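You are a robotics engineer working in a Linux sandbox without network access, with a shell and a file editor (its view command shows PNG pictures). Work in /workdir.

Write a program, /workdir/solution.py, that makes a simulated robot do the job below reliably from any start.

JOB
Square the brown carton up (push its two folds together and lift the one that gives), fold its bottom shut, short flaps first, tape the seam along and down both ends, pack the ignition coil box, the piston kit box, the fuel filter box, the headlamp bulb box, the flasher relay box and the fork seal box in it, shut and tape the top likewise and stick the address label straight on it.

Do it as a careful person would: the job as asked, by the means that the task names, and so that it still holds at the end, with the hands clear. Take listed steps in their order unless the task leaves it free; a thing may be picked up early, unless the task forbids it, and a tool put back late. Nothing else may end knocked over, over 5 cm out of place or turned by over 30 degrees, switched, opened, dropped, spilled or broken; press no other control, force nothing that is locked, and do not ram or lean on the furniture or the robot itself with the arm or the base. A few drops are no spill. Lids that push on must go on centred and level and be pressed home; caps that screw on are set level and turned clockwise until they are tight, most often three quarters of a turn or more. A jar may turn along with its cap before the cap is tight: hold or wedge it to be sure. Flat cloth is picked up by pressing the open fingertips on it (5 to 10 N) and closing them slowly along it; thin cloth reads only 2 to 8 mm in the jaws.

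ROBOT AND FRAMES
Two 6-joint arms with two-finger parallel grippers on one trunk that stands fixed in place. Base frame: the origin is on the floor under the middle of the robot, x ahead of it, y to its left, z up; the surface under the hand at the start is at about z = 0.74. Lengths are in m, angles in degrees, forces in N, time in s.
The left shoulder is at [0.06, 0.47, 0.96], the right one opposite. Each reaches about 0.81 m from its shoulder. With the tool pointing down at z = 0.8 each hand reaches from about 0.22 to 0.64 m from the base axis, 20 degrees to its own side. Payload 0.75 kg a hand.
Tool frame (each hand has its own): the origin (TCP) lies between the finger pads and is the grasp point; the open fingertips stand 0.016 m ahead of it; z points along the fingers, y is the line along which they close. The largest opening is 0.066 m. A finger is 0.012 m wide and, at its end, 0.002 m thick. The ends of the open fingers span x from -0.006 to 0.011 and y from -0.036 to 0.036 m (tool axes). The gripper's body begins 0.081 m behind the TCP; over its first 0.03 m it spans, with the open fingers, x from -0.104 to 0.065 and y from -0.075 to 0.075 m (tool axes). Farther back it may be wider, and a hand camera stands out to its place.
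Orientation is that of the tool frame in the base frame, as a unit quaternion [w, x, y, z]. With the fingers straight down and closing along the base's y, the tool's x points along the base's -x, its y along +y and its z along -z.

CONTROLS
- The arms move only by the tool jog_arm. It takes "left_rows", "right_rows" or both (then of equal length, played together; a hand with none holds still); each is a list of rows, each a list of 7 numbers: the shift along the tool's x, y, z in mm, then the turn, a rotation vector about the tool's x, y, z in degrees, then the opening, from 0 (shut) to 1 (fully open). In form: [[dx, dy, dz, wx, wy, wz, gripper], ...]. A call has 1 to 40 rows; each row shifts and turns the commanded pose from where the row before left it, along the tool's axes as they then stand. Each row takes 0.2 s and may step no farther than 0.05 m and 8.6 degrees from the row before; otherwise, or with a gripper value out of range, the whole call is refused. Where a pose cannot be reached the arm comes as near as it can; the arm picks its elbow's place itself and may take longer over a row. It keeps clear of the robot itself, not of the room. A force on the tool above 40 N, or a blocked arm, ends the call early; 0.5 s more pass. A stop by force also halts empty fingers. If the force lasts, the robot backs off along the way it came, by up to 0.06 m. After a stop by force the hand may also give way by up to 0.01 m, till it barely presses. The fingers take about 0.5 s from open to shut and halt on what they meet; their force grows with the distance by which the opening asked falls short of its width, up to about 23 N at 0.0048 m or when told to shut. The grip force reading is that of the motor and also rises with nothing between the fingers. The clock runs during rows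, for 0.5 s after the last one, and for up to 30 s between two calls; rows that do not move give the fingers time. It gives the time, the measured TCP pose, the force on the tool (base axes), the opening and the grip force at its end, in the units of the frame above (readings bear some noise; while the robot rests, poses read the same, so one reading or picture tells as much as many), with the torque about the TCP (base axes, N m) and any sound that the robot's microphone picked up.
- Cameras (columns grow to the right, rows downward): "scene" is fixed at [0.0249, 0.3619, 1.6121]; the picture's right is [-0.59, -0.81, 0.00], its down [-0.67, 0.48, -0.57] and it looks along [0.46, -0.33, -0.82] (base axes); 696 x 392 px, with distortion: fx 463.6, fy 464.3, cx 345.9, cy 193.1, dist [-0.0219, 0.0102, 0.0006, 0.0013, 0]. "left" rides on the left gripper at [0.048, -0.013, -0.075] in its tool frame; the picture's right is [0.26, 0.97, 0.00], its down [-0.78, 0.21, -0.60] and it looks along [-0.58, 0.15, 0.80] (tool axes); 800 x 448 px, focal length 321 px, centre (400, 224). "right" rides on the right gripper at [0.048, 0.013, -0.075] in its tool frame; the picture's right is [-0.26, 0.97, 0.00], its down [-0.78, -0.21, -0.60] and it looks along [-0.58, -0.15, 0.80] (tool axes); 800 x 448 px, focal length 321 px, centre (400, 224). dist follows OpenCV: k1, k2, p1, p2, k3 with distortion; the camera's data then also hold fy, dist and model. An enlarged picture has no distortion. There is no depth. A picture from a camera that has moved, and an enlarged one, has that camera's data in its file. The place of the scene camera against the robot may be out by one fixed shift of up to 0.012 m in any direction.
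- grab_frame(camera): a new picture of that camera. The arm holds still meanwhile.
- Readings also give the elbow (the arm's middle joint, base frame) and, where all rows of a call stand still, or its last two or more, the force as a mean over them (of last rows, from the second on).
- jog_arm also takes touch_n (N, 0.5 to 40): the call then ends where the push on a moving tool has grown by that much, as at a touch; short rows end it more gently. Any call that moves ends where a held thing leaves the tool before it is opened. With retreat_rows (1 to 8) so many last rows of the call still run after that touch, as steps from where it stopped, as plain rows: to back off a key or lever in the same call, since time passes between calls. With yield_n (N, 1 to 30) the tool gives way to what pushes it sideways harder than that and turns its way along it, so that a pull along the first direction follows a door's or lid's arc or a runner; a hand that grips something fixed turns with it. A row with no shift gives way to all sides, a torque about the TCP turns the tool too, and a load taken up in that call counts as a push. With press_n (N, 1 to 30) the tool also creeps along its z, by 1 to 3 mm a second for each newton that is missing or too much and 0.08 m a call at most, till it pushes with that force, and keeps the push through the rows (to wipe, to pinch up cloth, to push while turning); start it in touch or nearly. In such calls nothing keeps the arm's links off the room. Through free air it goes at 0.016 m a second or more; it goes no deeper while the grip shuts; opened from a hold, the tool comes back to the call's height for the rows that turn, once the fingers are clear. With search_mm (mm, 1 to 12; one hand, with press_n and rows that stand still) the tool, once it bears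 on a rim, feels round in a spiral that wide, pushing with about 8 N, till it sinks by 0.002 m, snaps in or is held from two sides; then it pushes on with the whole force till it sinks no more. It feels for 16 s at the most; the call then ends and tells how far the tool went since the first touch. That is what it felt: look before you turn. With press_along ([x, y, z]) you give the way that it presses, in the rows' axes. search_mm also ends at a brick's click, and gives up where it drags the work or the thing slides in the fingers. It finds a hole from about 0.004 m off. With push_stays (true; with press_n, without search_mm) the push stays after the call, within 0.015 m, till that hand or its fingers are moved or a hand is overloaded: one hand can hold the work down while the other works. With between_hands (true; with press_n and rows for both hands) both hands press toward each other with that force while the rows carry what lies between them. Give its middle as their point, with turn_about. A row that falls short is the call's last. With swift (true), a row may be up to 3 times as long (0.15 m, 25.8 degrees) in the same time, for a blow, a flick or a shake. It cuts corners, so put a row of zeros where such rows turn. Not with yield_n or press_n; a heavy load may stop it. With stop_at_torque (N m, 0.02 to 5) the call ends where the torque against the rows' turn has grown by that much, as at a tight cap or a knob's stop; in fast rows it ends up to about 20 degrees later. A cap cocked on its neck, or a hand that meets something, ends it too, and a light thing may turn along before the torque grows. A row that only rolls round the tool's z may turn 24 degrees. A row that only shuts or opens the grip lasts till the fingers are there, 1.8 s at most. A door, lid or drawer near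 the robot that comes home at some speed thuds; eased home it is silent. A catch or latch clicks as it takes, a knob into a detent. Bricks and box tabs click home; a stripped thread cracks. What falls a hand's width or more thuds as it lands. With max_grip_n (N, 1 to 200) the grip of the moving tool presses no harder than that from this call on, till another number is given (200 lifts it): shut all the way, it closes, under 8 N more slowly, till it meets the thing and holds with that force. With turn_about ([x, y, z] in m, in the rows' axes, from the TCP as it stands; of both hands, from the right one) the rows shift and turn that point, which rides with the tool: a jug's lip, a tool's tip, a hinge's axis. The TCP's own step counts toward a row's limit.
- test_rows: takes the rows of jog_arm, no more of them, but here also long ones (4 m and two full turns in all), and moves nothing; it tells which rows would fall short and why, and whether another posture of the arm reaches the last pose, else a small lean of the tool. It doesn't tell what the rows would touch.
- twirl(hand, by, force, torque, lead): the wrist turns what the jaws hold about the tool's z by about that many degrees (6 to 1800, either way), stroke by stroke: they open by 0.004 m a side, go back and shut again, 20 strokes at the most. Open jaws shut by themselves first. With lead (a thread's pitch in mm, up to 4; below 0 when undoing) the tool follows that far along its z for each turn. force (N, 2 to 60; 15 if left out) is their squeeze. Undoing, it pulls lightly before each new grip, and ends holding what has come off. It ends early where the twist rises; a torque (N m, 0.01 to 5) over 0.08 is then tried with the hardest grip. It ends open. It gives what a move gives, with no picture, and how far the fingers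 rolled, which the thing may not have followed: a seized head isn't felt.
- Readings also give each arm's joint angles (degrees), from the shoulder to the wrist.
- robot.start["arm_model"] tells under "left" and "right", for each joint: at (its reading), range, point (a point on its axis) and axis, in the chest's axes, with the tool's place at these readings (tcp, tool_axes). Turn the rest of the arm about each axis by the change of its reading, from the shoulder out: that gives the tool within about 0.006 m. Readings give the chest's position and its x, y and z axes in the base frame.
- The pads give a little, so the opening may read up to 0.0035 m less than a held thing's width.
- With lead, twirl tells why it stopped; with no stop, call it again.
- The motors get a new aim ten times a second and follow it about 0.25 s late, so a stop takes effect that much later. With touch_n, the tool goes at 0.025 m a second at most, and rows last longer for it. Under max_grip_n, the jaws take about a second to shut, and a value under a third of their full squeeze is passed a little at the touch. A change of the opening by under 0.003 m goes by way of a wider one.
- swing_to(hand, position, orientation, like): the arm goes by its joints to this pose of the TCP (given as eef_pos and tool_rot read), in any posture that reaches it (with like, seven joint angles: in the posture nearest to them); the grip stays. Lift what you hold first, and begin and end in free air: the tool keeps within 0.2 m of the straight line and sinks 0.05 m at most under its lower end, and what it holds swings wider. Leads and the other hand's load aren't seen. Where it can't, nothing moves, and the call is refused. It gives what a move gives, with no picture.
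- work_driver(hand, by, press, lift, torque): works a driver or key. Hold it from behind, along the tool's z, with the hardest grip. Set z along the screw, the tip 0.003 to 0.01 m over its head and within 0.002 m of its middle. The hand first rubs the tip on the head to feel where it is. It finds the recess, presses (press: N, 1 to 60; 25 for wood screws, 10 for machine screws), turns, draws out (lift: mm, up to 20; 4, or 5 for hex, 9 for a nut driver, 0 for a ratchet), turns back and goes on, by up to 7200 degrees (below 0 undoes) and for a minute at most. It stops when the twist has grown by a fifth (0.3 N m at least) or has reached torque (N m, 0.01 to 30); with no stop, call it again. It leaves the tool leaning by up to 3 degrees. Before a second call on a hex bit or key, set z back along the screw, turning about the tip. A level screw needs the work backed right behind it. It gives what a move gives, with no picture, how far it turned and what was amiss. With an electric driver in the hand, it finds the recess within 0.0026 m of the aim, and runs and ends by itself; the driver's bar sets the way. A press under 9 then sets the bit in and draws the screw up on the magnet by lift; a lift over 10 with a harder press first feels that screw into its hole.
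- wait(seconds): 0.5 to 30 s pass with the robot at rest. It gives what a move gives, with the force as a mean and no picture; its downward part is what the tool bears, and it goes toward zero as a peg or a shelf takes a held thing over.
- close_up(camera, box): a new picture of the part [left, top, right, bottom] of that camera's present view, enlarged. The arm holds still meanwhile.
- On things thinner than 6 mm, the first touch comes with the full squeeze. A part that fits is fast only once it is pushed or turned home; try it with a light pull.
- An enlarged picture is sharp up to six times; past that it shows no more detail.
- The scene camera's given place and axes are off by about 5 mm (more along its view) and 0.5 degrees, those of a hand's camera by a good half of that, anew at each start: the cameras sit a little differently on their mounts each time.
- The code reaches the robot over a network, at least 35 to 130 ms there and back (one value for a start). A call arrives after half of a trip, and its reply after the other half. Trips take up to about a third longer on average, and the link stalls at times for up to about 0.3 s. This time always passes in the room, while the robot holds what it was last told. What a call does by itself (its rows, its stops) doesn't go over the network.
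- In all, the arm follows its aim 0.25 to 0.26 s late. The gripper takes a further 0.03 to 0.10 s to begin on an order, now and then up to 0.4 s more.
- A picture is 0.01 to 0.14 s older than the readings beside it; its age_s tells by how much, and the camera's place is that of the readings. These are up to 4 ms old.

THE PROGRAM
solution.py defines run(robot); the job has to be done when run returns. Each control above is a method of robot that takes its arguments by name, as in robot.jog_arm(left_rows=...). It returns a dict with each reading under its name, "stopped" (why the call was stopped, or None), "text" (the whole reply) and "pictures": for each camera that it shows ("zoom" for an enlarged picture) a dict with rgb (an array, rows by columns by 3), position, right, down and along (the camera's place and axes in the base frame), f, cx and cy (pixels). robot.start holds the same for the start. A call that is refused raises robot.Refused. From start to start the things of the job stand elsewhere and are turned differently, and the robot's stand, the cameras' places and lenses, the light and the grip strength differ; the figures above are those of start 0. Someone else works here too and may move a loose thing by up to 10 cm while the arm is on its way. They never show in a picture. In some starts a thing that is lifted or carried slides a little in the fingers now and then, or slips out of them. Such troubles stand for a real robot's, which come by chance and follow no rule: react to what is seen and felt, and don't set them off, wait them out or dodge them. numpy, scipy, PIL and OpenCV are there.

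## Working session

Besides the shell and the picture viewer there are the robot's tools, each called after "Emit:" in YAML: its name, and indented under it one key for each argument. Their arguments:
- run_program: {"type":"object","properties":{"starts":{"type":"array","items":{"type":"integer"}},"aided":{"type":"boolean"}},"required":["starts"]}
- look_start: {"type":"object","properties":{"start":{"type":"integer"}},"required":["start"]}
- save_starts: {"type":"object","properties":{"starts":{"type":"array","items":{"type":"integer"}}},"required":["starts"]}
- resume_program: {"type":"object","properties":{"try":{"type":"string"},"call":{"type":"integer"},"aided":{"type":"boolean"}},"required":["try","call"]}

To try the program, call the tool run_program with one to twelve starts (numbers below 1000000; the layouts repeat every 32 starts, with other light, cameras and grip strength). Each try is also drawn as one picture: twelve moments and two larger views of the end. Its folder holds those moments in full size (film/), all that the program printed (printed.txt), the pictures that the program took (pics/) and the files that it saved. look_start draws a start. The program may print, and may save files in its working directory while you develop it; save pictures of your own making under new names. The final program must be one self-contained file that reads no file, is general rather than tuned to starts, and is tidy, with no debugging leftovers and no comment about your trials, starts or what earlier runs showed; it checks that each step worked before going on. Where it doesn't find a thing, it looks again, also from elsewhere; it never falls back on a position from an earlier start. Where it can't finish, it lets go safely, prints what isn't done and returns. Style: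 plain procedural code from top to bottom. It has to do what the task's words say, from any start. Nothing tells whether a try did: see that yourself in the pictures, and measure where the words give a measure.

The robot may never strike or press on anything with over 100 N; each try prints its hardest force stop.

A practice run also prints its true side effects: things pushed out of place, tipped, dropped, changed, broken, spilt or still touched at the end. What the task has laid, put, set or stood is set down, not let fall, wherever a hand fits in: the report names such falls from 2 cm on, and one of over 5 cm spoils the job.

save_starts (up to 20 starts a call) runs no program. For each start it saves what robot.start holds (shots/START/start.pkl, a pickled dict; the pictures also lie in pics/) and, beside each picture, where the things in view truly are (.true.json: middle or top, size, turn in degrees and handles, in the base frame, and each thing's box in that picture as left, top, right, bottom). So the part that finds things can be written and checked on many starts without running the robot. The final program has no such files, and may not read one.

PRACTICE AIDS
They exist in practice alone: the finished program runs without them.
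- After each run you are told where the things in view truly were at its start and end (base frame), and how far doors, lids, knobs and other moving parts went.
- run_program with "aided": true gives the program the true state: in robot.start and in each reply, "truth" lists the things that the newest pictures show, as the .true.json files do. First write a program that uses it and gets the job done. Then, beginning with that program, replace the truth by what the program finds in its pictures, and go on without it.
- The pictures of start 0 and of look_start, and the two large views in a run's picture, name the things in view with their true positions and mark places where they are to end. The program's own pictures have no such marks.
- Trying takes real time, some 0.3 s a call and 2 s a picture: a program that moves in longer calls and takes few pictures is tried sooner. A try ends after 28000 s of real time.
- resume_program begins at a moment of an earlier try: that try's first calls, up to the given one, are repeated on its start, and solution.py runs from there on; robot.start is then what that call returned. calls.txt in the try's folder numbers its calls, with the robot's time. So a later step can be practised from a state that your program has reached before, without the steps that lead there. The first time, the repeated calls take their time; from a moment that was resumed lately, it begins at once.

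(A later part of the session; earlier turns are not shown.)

```bash
cd /workdir && wc -c src/*.py && cat src/kin.py src/geom.py src/move.py
```

```text
 1291 src/base0.py
 8829 src/calib.py
 4469 src/carton.py
 8839 src/dev.py
 5920 src/find.py
  795 src/geom.py
 3203 src/kin.py
 2626 src/label.py
13618 src/move.py
 8497 src/open.py
 5114 src/pack.py
 8702 src/see.py
 2235 src/see0.py
 5186 src/shut.py
 8309 src/tape.py
  259 src/wrap.py
87892 total
import time, pickle, re
import numpy as np
import cv2
from scipy.sparse import coo_matrix
from scipy.sparse.csgraph import connected_components
from scipy.spatial.transform import Rotation as Rot

HANDS = ('left', 'right')
SHOULDER = {'left': np.array([0.06, 0.47, 0.96]), 'right': np.array([0.06, -0.47, 0.96])}
JOINT_SIGN = {'left': np.array([-1, 1, 1, -1, 1, -1]), 'right': np.ones(6)}
JOINT_LOW = np.radians([-175, -104, -88, -175, -105, -175])
JOINT_HIGH = np.radians([175, 70, 88, 175, 126, 175])
UPPER_ARM = np.array([0.05955, 0.0, 0.3])
FOREARM, WRIST_TO_TCP = 0.3, 0.1998
TOOL_AT_ZERO = np.array([[0.0, 0, 1], [0, 1, 0], [-1, 0, 0]])
EX, EY, EZ = np.eye(3)
S = {}

def unit(v):
    v = np.asarray(v, float)
    return v / np.linalg.norm(v)

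def rx(a):
    c, s = np.cos(a), np.sin(a)
    return np.array([[1, 0, 0], [0, c, -s], [0, s, c]])

def ry(a):
    c, s = np.cos(a), np.sin(a)
    return np.array([[c, 0, s], [0, 1, 0], [-s, 0, c]])

def rz(a):
    c, s = np.cos(a), np.sin(a)
    return np.array([[c, -s, 0], [s, c, 0], [0, 0, 1]])

def rotvec(v):
    return cv2.Rodrigues(np.asarray(v, float))[0]

def logrot(R):
    return Rot.from_matrix(R).as_rotvec()

def tool(z, x):
    z = unit(z)
    x = unit(np.asarray(x, float) - z * (np.asarray(x, float) @ z))
    return np.column_stack([x, np.cross(z, x), z])

def chain(hand, q):
    R1 = rz(q[0]); R2 = R1 @ ry(q[1]); R3 = R2 @ ry(q[2]); R4 = R3 @ rx(q[3]); R5 = R4 @ ry(q[4]); R6 = R5 @ rx(q[5])
    shoulder = SHOULDER[hand]
    elbow = shoulder + R2 @ UPPER_ARM
    wrist = elbow + R3[:, 0] * FOREARM
    points = np.array([shoulder, shoulder, elbow, wrist, wrist, wrist])
    axes = np.array([EZ, R1[:, 1], R1[:, 1], R3[:, 0], R4[:, 1], R5[:, 0]])
    return wrist + R5[:, 0] * WRIST_TO_TCP, R6 @ TOOL_AT_ZERO, points, axes

def fk(hand, q):
    return chain(hand, q)[:2]

def jacobian(hand, q):
    p, R, points, axes = chain(hand, q)
    return np.vstack([np.cross(axes, p - points).T, axes.T])

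def ik(hand, p, R, near):
    w = p - R[:, 2] * WRIST_TO_TCP - SHOULDER[hand]
    upper = np.linalg.norm(UPPER_ARM)
    r, d = np.hypot(w[0], w[1]), np.linalg.norm(w)
    if d > upper + FOREARM - 0.002:
        return None
    q1 = np.arctan2(w[1], w[0])
    rise = np.arctan2(w[2], r) + np.arccos((upper ** 2 + d * d - FOREARM ** 2) / (2 * upper * d))
    q2 = np.arctan2(UPPER_ARM[2], UPPER_ARM[0]) - rise
    q3 = -np.arctan2(w[2] - upper * np.sin(rise), r - upper * np.cos(rise)) - q2
    M = (rz(q1) @ ry(q2 + q3)).T @ R @ TOOL_AT_ZERO.T
    options = []
    for s in (1, -1):
        q = np.array([q1, q2, q3, np.arctan2(s * M[1, 0], -s * M[2, 0]), s * np.arccos(np.clip(M[0, 0], -1, 1)), np.arctan2(s * M[0, 1], s * M[0, 2])])
        options.append(near + (q - near + np.pi) % (2 * np.pi) - np.pi)
    return min(options, key=lambda q: np.abs(q - near).sum())

def margin(q):
    return -9.0 if q is None else np.degrees(min((q - JOINT_LOW).min(), (JOINT_HIGH - q).min()))

def quat_mat(q):
    return Rot.from_quat([q[1], q[2], q[3], q[0]]).as_matrix()

def read_joints(hand, reply):
    a = np.array(reply[hand + '_joint angles'], float)[[0, 1, 3, 4, 5, 6]]
    return np.radians(a - [0, 0, 90, 0, 0, 0]) * JOINT_SIGN[hand]

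def spheres(hand, q, width):
    p, R, points, axes = chain(hand, q)
    balls = [(x, s * (width / 2 + y), z, r) for s in (-1, 1) for x, y, z, r in
             ((0.0025, 0.002, 0.012, 0.005), (0.002, 0.007, -0.003, 0.009), (0.001, 0.013, -0.026, 0.014), (0, 0.02, -0.056, 0.021))]
    balls += [(0, y, -0.098, 0.021) for y in (-0.052, -0.026, 0, 0.026, 0.052)]
    balls += [(-0.08, 0, -0.112, 0.029), (-0.045, 0, -0.115, 0.02), (0.052, -0.013 * np.sign(SHOULDER[hand][1]), -0.08, 0.016),
              (0, 0, -0.13, 0.033), (0, 0, -0.165, 0.033), (0, 0, -0.2, 0.036)]
    balls = np.vstack([balls, S['load'][hand]])
    arm = [points[3] + (points[2] - points[3]) * t for t in (0.2, 0.4, 0.6, 0.8, 1.0)]
    return np.vstack([p + balls[:, :3] @ R.T, arm]), np.append(balls[:, 3], [0.036] * 5)

MAX_OPENING = 0.066
TABLE = 0.74
STIFFNESS = np.array([64.0, 400, 340, 38, 60, 15])
FULL_REACH = 0.6
CLUTTER_TOP, SIDE_WALL, BACK_CARD, CARD_TOP = 0.81, -0.55, 0.64, 1.05
TRUNK, BASE_FRONT, BASE_TOP = 0.04, 0.21, 0.83

class Trouble(Exception):
    pass

class Slipped(Trouble):
    pass

def begin(robot):
    S['robot'], S['sounds'], S['solids'], S['load'] = robot, '', [], {h: np.zeros((0, 4)) for h in HANDS}
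    S['offset'], S['table'] = {h: np.zeros(6) for h in HANDS}, TABLE
    S['grip'] = {h: 1.0 for h in HANDS}
    S['weight'] = {h: (0.0, np.zeros(3)) for h in HANDS}
    S['contact'] = {h: np.array([0.0025, 0, 0.016]) for h in HANDS}
    S.update({name: {} for name in ('aim', 'cmd', 'lag', 'q', 'push', 'mount', 'clear', 'gain')})
    take_reply(robot.start)
    for h in HANDS:
        aim_here(h)
        (p, R), picture = pose(h), robot.start['pictures'][h]
        S['mount'][h] = R.T @ (picture['position'] - p), R.T @ tool(picture['along'], picture['right'])

def take_reply(reply):
    S['reply'] = reply
    S['sounds'] += ' '.join(re.findall(r'heard:(.*)', reply['text']))
    for h in HANDS:
        listed = read_joints(h, reply)
        solved = ik(h, np.array(reply[h + '_eef_pos']), quat_mat(reply[h + '_tool_rot']), listed)
        S['q'][h] = listed if solved is None or np.abs(solved - listed).max() > 0.004 else solved
    return reply

def sag_and_friction(hand, q):
    p, R, points, axes = chain(hand, q)
    lever = lambda x: np.einsum('ij,ij->i', np.cross(x - points, -EZ), axes)
    g = 0.5 * (lever(points[2]) * [0, 1, 0, 0, 0, 0] + lever(points[3]) + lever(p))
    sag = g * [0, -1.8, -1.0, -4.5, -3.2, 0] - [0, 0, 0.15, 0, 0, 0]
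    weight, middle = S['weight'][hand]
    return np.radians(sag) - weight * lever(p + R @ middle) / STIFFNESS, np.radians([0.15, 0.22 + abs(g[1]), 0.48, 0.27, 0.28, 0.2])

def aim_here(hand):
    S['aim'][hand] = S['q'][hand].copy()
    S['cmd'][hand] = S['q'][hand].copy()
    S['lag'][hand], S['push'][hand] = np.zeros(6), np.zeros(3)

def compliance(hand, q):
    p, R, points, axes = chain(hand, q + S['offset'][hand])
    return np.cross(axes, p + R @ S['contact'][hand] - points) / STIFFNESS[:, None]

def command(hand):
    q = S['aim'][hand]
    return np.clip(q + S['lag'][hand] + compliance(hand, q) @ S['push'][hand] + sag_and_friction(hand, q)[0], JOINT_LOW, JOINT_HIGH)

def resync(hand):
    q = command(hand)
    p, R = fk(hand, q)
    angles = np.insert(np.degrees(q * JOINT_SIGN[hand]) + [0, 0, 90, 0, 0, 0], 2, 0.0)
    try:
        take_reply(S['robot'].swing_to(hand=hand, position=p.tolist(), orientation=Rot.from_matrix(R).as_quat()[[3, 0, 1, 2]].tolist(), like=angles.tolist()))
    except S['robot'].Refused:
        q = S['q'][hand].copy(); note('resync refused', hand)
    S['cmd'][hand] = q

def pose(hand):
    return fk(hand, S['q'][hand] + S['offset'][hand])

def aimed(hand):
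    return fk(hand, S['aim'][hand] + S['offset'][hand])

def between(a, b, t):
    return a[0] + (b[0] - a[0]) * t, a[1] @ rotvec(logrot(a[1].T @ b[1]) * t)

def joint_path(hand, poses):
    q = S['aim'][hand] + S['offset'][hand]
    path = []
    for p, R in poses:
        q = ik(hand, p, R, q)
        if margin(q) < -0.5:
            raise Trouble('%s hand cannot reach %s %s %s' % (hand, np.round(p, 3), np.round(R.T, 2).tolist(), q if q is None else np.degrees(q).round()))
        path.append(q - S['offset'][hand])
    return path

def rows_between(hand, a, b, parts=1):
    a, b = fk(hand, a), fk(hand, b)
    poses = [between(a, b, i / parts) for i in range(parts + 1)]
    return [[float(v) for v in (*R0.T @ (p1 - p0) * 1000, *np.degrees(logrot(R0.T @ R1)), S['grip'][hand])] for (p0, R0), (p1, R1) in zip(poses, poses[1:])]

def send(rows, **options):
    """Plays the rows; gives None, or the number of the row in which the robot stopped."""
    total = len(next(iter(rows.values())))
    size = int(np.ceil(total / np.ceil(total / 40)))
    for first in range(0, total, size):
        reply = take_reply(S['robot'].jog_arm(**{h + '_rows': r[first:first + size] for h, r in rows.items()}, **options))
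        why = reply['stopped'] or ''.join(re.findall(r'.*out of reach.*', reply['text']))
        if why:
            note('stopped', why[:150]) #dev
            S['stop'] = why
            for h in rows:
                aim_here(h)
            for h in HANDS:
                resync(h)
            row = re.search(r'row (\d+)', why)
            return first + (int(row.group(1)) - 1 if row else 0)

def play(paths, grips=None, push=None, again=True, **options):
    commands, rows, step_of_row = {}, {h: [] for h in paths}, []
    grips = grips or {h: [S['grip'][h]] * len(path) for h, path in paths.items()}
    for h, path in paths.items():
        commands[h] = [S['cmd'][h]]
        first, last = S['push'][h], (push or {}).get(h, np.zeros(3))
        for k, q in enumerate(path):
            friction = sag_and_friction(h, q)[1]
            S['push'][h] = first + (last - first) * min(1, (k + 1) / min(len(path), 6))
            S['lag'][h] = np.clip(S['lag'][h] + (q - S['aim'][h]) * 3, -friction, friction)
            S['aim'][h] = q
            commands[h].append(command(h))
        S['cmd'][h] = commands[h][-1]
    for k in range(len(next(iter(paths.values())))):
        steps = [(fk(h, c[k]), fk(h, c[k + 1])) for h, c in commands.items()]
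        parts = 1 + int(max(max(np.linalg.norm(b[0] - a[0]) / 0.048, np.degrees(np.linalg.norm(logrot(a[1].T @ b[1]))) / 8.4) for a, b in steps))
        step_of_row += [k] * parts
        for h in paths:
            S['grip'][h] = grips[h][k]
            rows[h] += rows_between(h, commands[h][k], commands[h][k + 1], parts)
    row = send(rows, **options)
    if row is None or 'as was asked' in S['stop']:
        return row is None
    if 'left the' in S['stop']:
        raise Slipped('a thing has slipped out of the fingers')
    if not again:
        raise Trouble(S['stop'])
    k = step_of_row[min(row, len(step_of_row) - 1)]
    lead_in = {h: list(np.linspace(S['aim'][h], path[k], 6)[1:]) for h, path in paths.items()}
    rest = {h: lead_in[h] + [q for a, b in zip(path[k:], path[k + 1:]) for q in ((a + b) / 2, b)] for h, path in paths.items()}
    return play(rest, {h: [g[k]] * 5 + list(np.repeat(g[k + 1:], 2)) for h, g in grips.items()}, push, again=False, **options)

def move(left=None, right=None, speed=0.2, **options):
    goals = {h: g if isinstance(g, list) else [g] for h, g in zip(HANDS, (left, right)) if g is not None}
    poses, grips = {h: [] for h in goals}, {h: [] for h in goals}
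    last = {h: aimed(h) for h in goals}
    grip = dict(S['grip'])
    for k in range(max(len(g) for g in goals.values())):
        step = {h: g[min(k, len(g) - 1)] for h, g in goals.items()}
        n = max(max(np.linalg.norm(w[0] - last[h][0]) / (0.2 * speed),
                    np.degrees(np.linalg.norm(logrot(last[h][1].T @ w[1]))) / min(7.5, 60 * speed)) for h, w in step.items())
        n = max(1, int(np.ceil(n - 1e-6)))
        for h, w in step.items():
            grip[h] = w[2] if len(w) > 2 else grip[h]
            poses[h] += [between(last[h], (np.array(w[0], float), w[1]), (i + 1) / n) for i in range(n)]
            grips[h] += [grip[h]] * n
            last[h] = (np.array(w[0], float), w[1])
    return play({h: joint_path(h, poses[h]) for h in goals}, grips, **options)

def postures(hand, goal):
    q = ik(hand, *goal[:2], np.zeros(6))
    return [] if q is None else [(q + np.pi) % (2 * np.pi) - np.pi for q in (q, q * [1, 1, 1, 1, -1, 1] + [0, 0, 0, np.pi, 0, np.pi])]

def room(hand, q, waypoints):
    least = margin(q)
    for a, b in zip(waypoints, waypoints[1:]):
        for t in np.linspace(0.1, 1, 10):
            if least > -1:
                q = ik(hand, *between(a, b, t), q)
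                least = min(least, margin(q))
    return least

def arm_spheres(hand):
    return spheres(hand, S['aim'][hand] + S['offset'][hand], S['grip'][hand] * MAX_OPENING)

def gaps(hand, q, other, opening):
    centres, radii = spheres(hand, q, opening * MAX_OPENING)
    found = [(centres[:, 2] - radii).min() - CLUTTER_TOP, (centres[:, 1] - radii).min() - SIDE_WALL, (centres[:, 0] - radii).min() - TRUNK,
             np.maximum(centres[:, 0] - radii - BASE_FRONT, centres[:, 2] - radii - BASE_TOP).min(),
             np.maximum(BACK_CARD - centres[:, 0] - radii, centres[:, 2] - radii - CARD_TOP).min(),
             (np.linalg.norm(centres[:, None] - other[0], axis=2) - radii[:, None] - other[1]).min() - 0.02,
             2 * (FULL_REACH - np.linalg.norm(chain(hand, q)[2][3] - SHOULDER[hand]))]
    for middle, axes, half in S['solids']:
        beyond = np.abs((centres - middle) @ axes) - half
        found.append((np.linalg.norm(np.maximum(beyond, 0), axis=1) + np.minimum(beyond.max(axis=1), 0) - radii).min())
    return np.array(found)

def joint_steps(corners, step):
    way = np.append(0, np.cumsum(np.abs(np.diff(corners, axis=0)).max(axis=1) + 1e-9))
    at = np.linspace(0, way[-1], 2 + int(way[-1] / step))[1:]
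    return list(np.column_stack([np.interp(at, way, joint) for joint in np.transpose(corners)]))

def route(hand, start, goal):
    """Joint-space corners of a way that keeps clear of the known things: two random trees, then shortcuts."""
    other, opening = arm_spheres(HANDS[hand == 'left']), S['grip'][hand]
    ends = [(q, gaps(hand, q, other, opening) - 0.003) for q in (start, goal)]
    reach = np.array([0.5, 0.5, 0.4, 0.15, 0.2, 0.08])

    def free(a, b):
        steps = joint_steps([a, b], 0.06)
        for q in steps[::-4] + steps:
            need = np.minimum.reduce([np.minimum(0.02, gap + 0.12 * np.linalg.norm((q - end) * reach)) for end, gap in ends])
            if (gaps(hand, q, other, opening) < need).any():
                return False
        return True

    def grow(tree, target, most):
        way = min(tree, key=lambda way: np.linalg.norm((way[-1] - target) * reach))
        q = way[-1] + (target - way[-1]) * min(1, most / (np.linalg.norm((way[-1] - target) * reach) + 1e-9))
        if free(way[-1], q):
            tree.append(way + [q])
            return tree[-1]

    dice, trees, corners = np.random.default_rng(0), ([[start]], [[goal]]), [start, goal] if free(start, goal) else None
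    for k in range(3000):
        if corners:
            break
        sample = start + (goal - start) * dice.random() + dice.normal([0, -0.3, 0, 0, 0, 0], [0.25, 0.4, 0.4, 0.5, 0.5, 0.6]) * min(2, 0.7 + k / 500)
        out = grow(trees[k % 2], np.clip(sample, JOINT_LOW + 0.05, JOINT_HIGH - 0.05), 0.08)
        back = out and grow(trees[1 - k % 2], out[-1], 9)
        corners = back and (out + back[-2::-1])[::1 - 2 * (k % 2)]
    if not corners:
        raise Trouble('no free way for the %s hand' % hand)
    for _ in range(25 * (len(corners) > 2)):
        if len(corners) > 2:
            i, j = sorted(dice.choice(len(corners) - 1, 2, replace=False))
            a, b = (corners[k] + (corners[k + 1] - corners[k]) * dice.random() for k in (i, j))
            corners = corners[:i + 1] + [a, b] + corners[j + 1:] if free(a, b) else corners
    return corners

def swing(left=None, right=None, speed=1.0):
    for hand, goal in zip(HANDS, (left, right)):
        if goal is None:
            continue
        waypoints = goal if isinstance(goal, list) else [goal]
        start = S['aim'][hand] + S['offset'][hand]
        options = [q for q in postures(hand, waypoints[0]) if margin(q) > -0.5]
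        if not options:
            raise Trouble('%s hand cannot reach %s' % (hand, np.round(waypoints[0][0], 3)))
        end = max(options, key=lambda q: min(room(hand, q, waypoints), 10) * 5 - np.degrees(np.abs(q - start).max()) * 0.1)
        opening = waypoints[0][2] if len(waypoints[0]) > 2 else S['grip'][hand]
        S['grip'][hand] = min(S['grip'][hand], opening)
        t0 = time.process_time() #dev
        path = [q - S['offset'][hand] for q in joint_steps(route(hand, start, end), 0.09 * speed)]
        if time.process_time() - t0 > 1.5 or len(path) > 45: note('SLOW route', hand, len(path), round(time.process_time() - t0, 1)) #dev
        if not play({hand: path}, {hand: [S['grip'][hand]] * (len(path) - 1) + [opening]}):
            return False
    return True

def grip(left=None, right=None, rows=3, **options):
    goals = {h: g for h, g in zip(HANDS, (left, right)) if g is not None}
    return play({h: [S['aim'][h]] * rows for h in goals}, {h: [g] * rows for h, g in goals.items()}, **options)

def settle(*hands, tolerance=0.0015, tries=3):
    for _ in range(tries):
        off = [h for h in hands if tolerance < np.linalg.norm(pose(h)[0] - aimed(h)[0]) < 0.02]
        if not off:
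            return
        rows = {}
        for h in off:
            sag, friction = sag_and_friction(h, S['aim'][h])
            error = S['aim'][h] - S['q'][h]
            held = S['cmd'][h] - S['q'][h] - sag
            push = np.where(held * error > 0, np.maximum(np.abs(held), 0.7 * friction), 0.85 * friction) * np.sign(error)
            cmd = np.where(np.abs(error) > 0.001, S['aim'][h] + sag + push, S['cmd'][h])
            rows[h] = rows_between(h, S['cmd'][h], cmd)
            S['cmd'][h], S['lag'][h] = cmd, np.clip(cmd - S['aim'][h] - sag, -friction, friction)
        if send(rows) is not None:
            return

def felt(hand):
    q = S['q'][hand]
    return np.linalg.lstsq(compliance(hand, q), S['cmd'][hand] - q - S['lag'][hand] - sag_and_friction(hand, q)[0], rcond=None)[0]

def heard(sound):
    """Whether the sound came since the last time of asking."""
    sounds, S['sounds'] = S['sounds'], ''
    return sound in sounds
```

```bash
cd /workdir && cat src/pack.py src/tape.py
```

```text
def packing_place():
    x, y, yaw = S['where']['tray']
    edge = y - (THINGS['tray'][1] * abs(sind(yaw)) + THINGS['tray'][2] * abs(cosd(yaw))) / 2
    return np.array([0.38, min(0.025, edge - 0.14), 134])

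def turn_over():
    (rim, B), place = S['carton'], packing_place()
    start, end = (rim - EZ * 0.07, B), (np.append(place[:2], S['table'] + BOARD + 0.069), turned(EZ, place[2]))
    aloft = (np.array([0.385, -0.02, 0.93]), turned(EZ, 160))
    carry_between_hands([([(start, 0, 32)], 0.02), ([(shifted(start, EZ * 0.04), 0, 25), (aloft, 14, 0)], 0.08), ([(aloft, roll, 0) for roll in range(30, 181, 30)], 0.1),
                         ([(shifted(end, EZ * 0.06), 180, -25), (shifted(end, EZ * 0.015), 180, -38)], 0.08), ([(end, 180, -38)], 0.03)], 7)
    S['carton'], S['shear'] = (np.append(place[:2], S['table'] + BOARD + 2 * HH), end[1]), 0
    keep_clear_of_carton()
    slide_carton(place)

def holding_box(name, middle, axes, opening=0, back=0.0):
    """The left hand, leaning along the box, with its fingertips on both sides of the box's top."""
    height, n = THINGS[name][3] - TRAY_FLOOR, BOXES[name][1]
    R = axes @ tool([-sind(25), 0, -cosd(25)], EX)
    return middle + axes @ [abs(n) - 0.025, 0, height / 2 + 0.002] - R[:, 2] * back, R, opening

def ease(hand, goals):
    """How well the arm reaches all the goals: in metres short of its full stretch."""
    return FULL_REACH - max(np.linalg.norm(goal[0] - goal[1][:, 2] * WRIST_TO_TCP - SHOULDER[hand]) for goal in goals)

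def box_is_off(name, foot, most, lift=0.0):
    S['tag'] = 'check' #dev
    if MOCK(): return False #dev
    match, place = find_top([prepare(take_picture('left'))], name, foot, 0.06, lift)
    note('check', lift, round(match, 2), ((place[:2] - foot[:2]) * 1e3).round(), judge(name, place)) #dev
    return match > 1.3 and np.linalg.norm(place[:2] - foot[:2]) > most

def take_box(name):
    _, length, width, top = THINGS[name]
    for _ in range(6):
        foot, axes = locate(name, 'left')
        middle, loose = foot + EZ * (top + TRAY_FLOOR) / 2, min(1, (width + 0.02) / MAX_OPENING)
        ways = [[holding_box(name, middle, a, 1, 0.09), holding_box(name, middle, a, 1, 0.05), holding_box(name, middle, a, loose), holding_box(name, middle + EZ * 0.05, a)]
                for a in (axes, axes @ turned(EZ, 180))]
        toward_carton = -carton_frame()[2] * np.sign(BOXES[name][1]) - EX * 0.9
        hover, near, around, lifted = max(ways, key=lambda way: min(ease('left', way), 0.025) - 0.01 * way[0][1][:, 2] @ toward_carton)
        swing(left=[hover, around, lifted])
        move(left=near, speed=0.08)
        if not box_is_off(name, foot, 0.006) and move(left=around, speed=0.025, touch_n=13):
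            grip(left=0, rows=4)
            if MOCK(): return move(left=lifted, speed=0.1) #dev
            note('gripped', name, S['reply']['left_grip_width'], width) #dev
            if abs(S['reply']['left_grip_width'] - width) < 0.006:
                move(left=lifted, speed=0.1)
                if not box_is_off(name, foot, 0.015, 0.05):
                    return
                move(left=around[:2], speed=0.05)
            grip(left=loose, rows=4)
        move(left=hover[:2], speed=0.08)
    raise Trouble('the %s cannot be picked up' % name)

def pack(name):
    (_, length, width, top), (u, n, floor) = THINGS[name], BOXES[name]
    height, side, tilt = top - TRAY_FLOOR, np.sign(n), 20 * np.sign(u)
    rim, B = S['carton']
    take_box(name)
    p, R, _ = holding_box(name, np.zeros(3), np.eye(3))
    S['load']['left'] = np.array([(*(EX * a - p) @ R, 0.03) for a in (0.02 - length / 2, length / 2 - 0.02)])

    def inside(u, n, z, tilt):
        return holding_box(name, np.append(rim[:2], S['table'] + z) + B @ [u, n, 0], B @ turned(EY, -tilt) @ turned(EZ, -side * 90))

    low = floor + height / 2 * cosd(tilt) + width / 2 * abs(sind(tilt))
    u -= np.sign(u) * (height / 2 * abs(sind(tilt)) + width / 2 * (1 - cosd(tilt)))
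    way_in = [inside(0.04, 0, 0.225, -20), inside(0.02, n * 0.5, 0.165, -10), inside(u * 0.55 + 0.01, n, 0.12, tilt * 0.5), inside(u, n, max(low + 0.015, 0.075), tilt), inside(u, n, low + 0.002, tilt)]
    note('ease', name, [round(ease('left', [w]) * 1e3) for w in way_in]) #dev
    swing(left=way_in, speed=0.8)
    S['tag'] = 'over'; take_picture('left'); note('over', name, S['reply']['left_grip_width']) #dev
    mock_free('body') #dev
    move(left=way_in[1:-1], speed=0.1)
    rep('in', ['left']) #dev
    move(left=way_in[-1], speed=0.04)
    rep('down', ['left']) #dev
    loose = min(1, (width + 0.007) / MAX_OPENING)
    grip(left=loose, rows=4)
    S['load']['left'] = np.zeros((0, 4))
    move(left=[(*w[:2], loose) for w in way_in[-2::-1]], speed=0.12)
    S['tag'] = 'packed'; take_picture('left'); rep('out', ['left'], pic=rim) #dev
    t = truth().get(name); t and note('   ', name, ((A(*t['centre']) - rim) @ B * 1e3).round(), t['yaw'], t['tilt']) #dev
    mock_free() #dev

def pack_all():
    for name in BOXES:
        see_carton(('right', 'right'))
        pack(name)
    checkpoint('packed') #dev
    slide_carton(TAPING_PLACE)

WALL_PRESS, TAPE_LEG = 5.7, 0.038
IN_JAWS, DROOP = np.array([0.044, 0, 0.009]), 46
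TAPE = np.vstack([band(line, 0.048) for line in (ring([0.131, 0.025], 0.054), ring(ROLLER[:2], ROLLER_RADIUS), [(0.17, 0.025), ROLLER[:2]])])

def gun_in_jaws(slant, along, across, pry):
    """The roller's place and the gun's axes in the tool frame: the gun hangs slanted between the jaws, tipped sideways by pry."""
    forward = np.array([sind(slant), 0, cosd(slant)])
    level = np.column_stack([forward, -EY, np.cross(forward, -EY)])
    G = level @ turned(EZ, pry)
    return level @ [along, 0, across] + G @ (ROLLER - EX * 0.033), G

def carry_gun(pry):
    roller, G = S['gun'] = gun_in_jaws(*S['hanging'], pry)
    S['pry'], S['contact']['right'], S['weight']['right'] = pry, roller, (4.5, roller + G @ [-0.11, 0.045, 0])
    S['load']['right'] = np.array([(*(roller + G @ [a, b, 0]), r) for a, b, r in
                                   ((0, 0.005, 0.03), (-0.105, 0.062, 0.06), (-0.05, 0.02, 0.03), (-0.24, 0.04, 0.02), (-0.28, 0.04, 0.02))])

def see_gun_in_jaws():
    """The left hand, which holds the flaps down, sees between its fingers how the gun hangs."""
    S['tag'] = 'jaws' #dev
    view, (p, R) = prepare(take_picture('left')), pose('right')
    if MOCK(): return #dev

    def shape(x):
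        roller, G = gun_in_jaws(*x, S['pry'])
        return ((TAPE - ROLLER) @ G.T + roller) @ R.T + p

    x, agrees = max((fit([view], 'tape', shape, S['hanging'] + [by, 0, 0], [1, 0.003, 0.003], np.array([12, 0.007, 0.004])) for by in (0, -9, 9)), key=lambda found: found[1])
    gun_in_hand(); note('jaws', round(agrees, 2), x, S['inhand']) #dev
    if agrees > 0.65:
        S['hanging'] = x
        carry_gun(S['pry'])

def carry_nothing(hand):
    S['contact'][hand], S['weight'][hand], S['load'][hand] = np.array([0.0025, 0, 0.016]), (0.0, np.zeros(3)), np.zeros((0, 4))

def about_the_nose(droop, in_jaws, lift=0.0):
    handle, G = S['gun place']
    return handle + G @ NOSE + G @ turned(EY, droop) @ (in_jaws - NOSE) + EZ * lift, tool(-EZ, G[:, 0])

def take_gun():
    S['gun place'] = see_gun()
    in_jaws = IN_JAWS
    swing(right=(*about_the_nose(0, in_jaws, 0.1), 1))
    move(right=(*about_the_nose(0, in_jaws), 0.65), speed=0.1)
    rep('at handle') #dev
    grip(right=0, rows=7, max_grip_n=9)
    rep('light grip') #dev
    move(right=[about_the_nose(a, in_jaws) for a in np.linspace(0, DROOP, 7)], speed=0.08)
    gun_in_hand(); rep('drooped ' + S['inhand']) #dev
    grip(right=0, rows=4, max_grip_n=200)
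    move(right=about_the_nose(DROOP, in_jaws, 0.06), speed=0.08)
    S['hanging'] = np.array([DROOP, 0.0, 0.0])
    carry_gun(0)

def put_gun_back():
    roller, held = S['gun']
    droop = np.degrees(np.arctan2(held[2, 0], held[0, 0]))
    in_jaws = ROLLER - held.T @ roller
    swing(right=about_the_nose(droop, in_jaws, 0.06), speed=0.7)
    move(right=about_the_nose(droop, in_jaws, 0.004), speed=0.08)
    carry_nothing('right')
    move(right=[about_the_nose(a, in_jaws) for a in np.linspace(droop, 8, 6)], speed=0.06)
    move(right=about_the_nose(0, in_jaws, -0.004), speed=0.02, touch_n=6)
    grip(right=0.65, rows=4)
    move(right=about_the_nose(0, in_jaws, 0.1), speed=0.1)
    rep('gun back', pic=True); show('gun') #dev

def gun_at(u, z, tilt, n=0.0):
    rim, U, N = carton_frame()
    f, w = -EZ * cosd(tilt) - U * sind(tilt), -U * cosd(tilt) + EZ * sind(tilt)
    R = np.column_stack([f, w, np.cross(f, w)]) @ S['gun'][1].T
    return rim + U * u + N * n + EZ * (z + BOARD) - R @ S['gun'][0], R

def roller_place():
    (rim, B), (p, R) = S['carton'], pose('right')
    return (p + R @ S['gun'][0] - rim - EZ * BOARD) @ B

def roll(*stages, along=0.0, down=0.0, speed=0.03):
    move(right=[gun_at(*stage) for stage in stages], speed=speed, push={'right': carton_frame()[1] * along - EZ * down})
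    rim, B = S['carton']; snap(at=rim + B @ [stages[-1][0] * 0.5, 0, 0.06], half=0.17); r, G = gun_in_hand(False); q, R = pose('right'); c = truth().get('brown carton'); I = lambda v: (np.array(v) * 1e3).round().astype(int) #dev
    note(' ', I(stages[-1][:2]), stages[-1][2], I(stages[-1][3:]), 'true', I((q + R @ r - rim - EZ * BOARD) @ B), 'rigid', I(roller_place()), 'felt', (felt('right') @ B).round(1), S['inhand'], c and (c['centre'][:2], c['yaw'])) #dev

def press_on_wall(u, z, tilt, n):
    """The gun tips between the jaws as the wall pushes back: it has tipped so far that the roller lies at u."""
    roll((u, z, tilt, n), along=-np.sign(u) * WALL_PRESS, speed=0.007)
    roller, G = S['gun']
    rate = pose('right')[1] @ G @ [0.033, 0.2, 0] @ carton_frame()[1]
    carry_gun(np.clip(S['pry'] + np.degrees((u - roller_place()[0]) / rate), -11, 11))

def tape_far_end():
    end, r = HL + BOARD, ROLLER_RADIUS
    x = end + r
    for n in (0, 0, 0.01, -0.01):
        roll((-x - 0.018, 0.04, -10, 0.005), speed=0.06)
        see_gun_in_jaws()
        roll((-x - 0.018, 0.01, -20, n), (-x - 0.016, -0.03, -25, n), speed=0.08)
        roll((-x - 0.006, -0.029, -25, n))
        heard('rip')
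        press_on_wall(-x, -0.028, -25, n)
        roll((-x, -TAPE_LEG, -22, n), along=WALL_PRESS, speed=0.015)
        roll((-x, 0.0, -22, n), along=WALL_PRESS)
        roll((-x, 0.0, -22, n), speed=0.003)
        carry_gun(1)
        if MOCK(): S['sounds'] = 'rip' #dev
        if heard('rip'):
            roll((-x - 0.005, r + 0.008, -18, n), (-end + 0.012, r + 0.008, 0, 0))
            return
    raise Trouble('the tape does not take on the end wall')

def tape_along(start, stop, tilts):
    r = ROLLER_RADIUS
    for attempt, n in enumerate((0, 0, 0.012, -0.012, 0.024, -0.024)):
        if attempt:
            back = max(start - 0.025, 0.008 - HL)
            roll((stop, r + 0.007, tilts[1]))
            if stop < 0:
                see_gun_in_jaws()
            roll((back, r + 0.007, tilts[0], n))
            roll((back, r, tilts[0], n), down=8, speed=0.006)
        heard('rip')
        roll((stop, r, tilts[1], n), along=1, down=7)
        if MOCK(): S['sounds'] = 'rip' #dev
        if heard('rip'):
            return
    raise Trouble('the tape does not take on the seam')

def tape_seam():
    end, r = HL + BOARD, ROLLER_RADIUS
    swing(right=[gun_at(-0.1, 0.04, 0), gun_at(-end - 0.035, -0.04, -25), gun_at(0, 0, 0), gun_at(end, 0, 55)], speed=0.7)
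    tape_far_end()
    roll((-end + 0.012, r + 0.004, 0))
    roll((-end + 0.012, r, 0), down=7, speed=0.004)
    carry_gun(-1)
    tape_along(-end + 0.012, -0.055, (0, 0))
    tape_along(-0.055, -0.005, (0, 3))
    across, aside = holding(70, 50, 0.6, -0.02), holding(10, 32, 0, -0.05)
    move(left=[shifted(across, EZ * 0.02), shifted(aside, EZ * 0.02), shifted(aside, EZ * 0.004)], speed=0.1)
    move(left=aside, speed=0.04, push={'left': -EZ * 15})
    tape_along(-0.005, 0.05, (3, 12))
    tape_along(0.05, end - 0.009, (12, 25))
    tape_near_end()

def tape_near_end():
    end, r = HL + BOARD, ROLLER_RADIUS
    x = end + r
    roll((end - 0.009, r + 0.007, 25), speed=0.008)
    roll((x + 0.004, r + 0.005, 50), speed=0.06)
    for n in (0, 0.012, -0.012, 0.024, -0.024):
        roll((x + 0.005, -0.018, 58, n))
        heard('rip')
        press_on_wall(x, -0.02, 58, n)
        roll((x, -0.02, 53, n), along=-WALL_PRESS, speed=0.015)
        roll((x, -TAPE_LEG, 53, n), along=-WALL_PRESS)
        if MOCK(): S['sounds'] = 'rip' #dev
        if heard('rip'):
            break
        roll((x + 0.01, -TAPE_LEG, 55, n), speed=0.008)
    else:
        raise Trouble('the tape does not take on the end wall')
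    for tilt in (46, 40, 34, 28):
        roll((x, -TAPE_LEG, tilt, n), along=-WALL_PRESS * 0.8)
        if heard('snap'):
            break
    roll((x + 0.015, -TAPE_LEG, tilt, n))
    move(right=[gun_at(x + 0.02, -0.02, min(tilt, 35)), gun_at(x + 0.015, 0.04, 25, 0.05), gun_at(0.08, 0.05, 15, 0.13)], speed=0.08)

def shut_and_tape():
    fold_short_flaps()
    fold_long_flaps()
    see_carton(('right', 'right'))
    checkpoint('shut%d' % (S['carton'][0][2] < 0.88)) #dev
    take_gun()
    tape_seam()
    put_gun_back()
    move(left=shifted(aimed('left'), EZ * 0.05), speed=0.1)
    flaps = see_carton()
    checkpoint('taped%d' % (S['carton'][0][2] < 0.88)) #dev
    if min(flaps[1], flaps[3]) < 80:
        raise Trouble('the tape does not hold the flaps shut')
```

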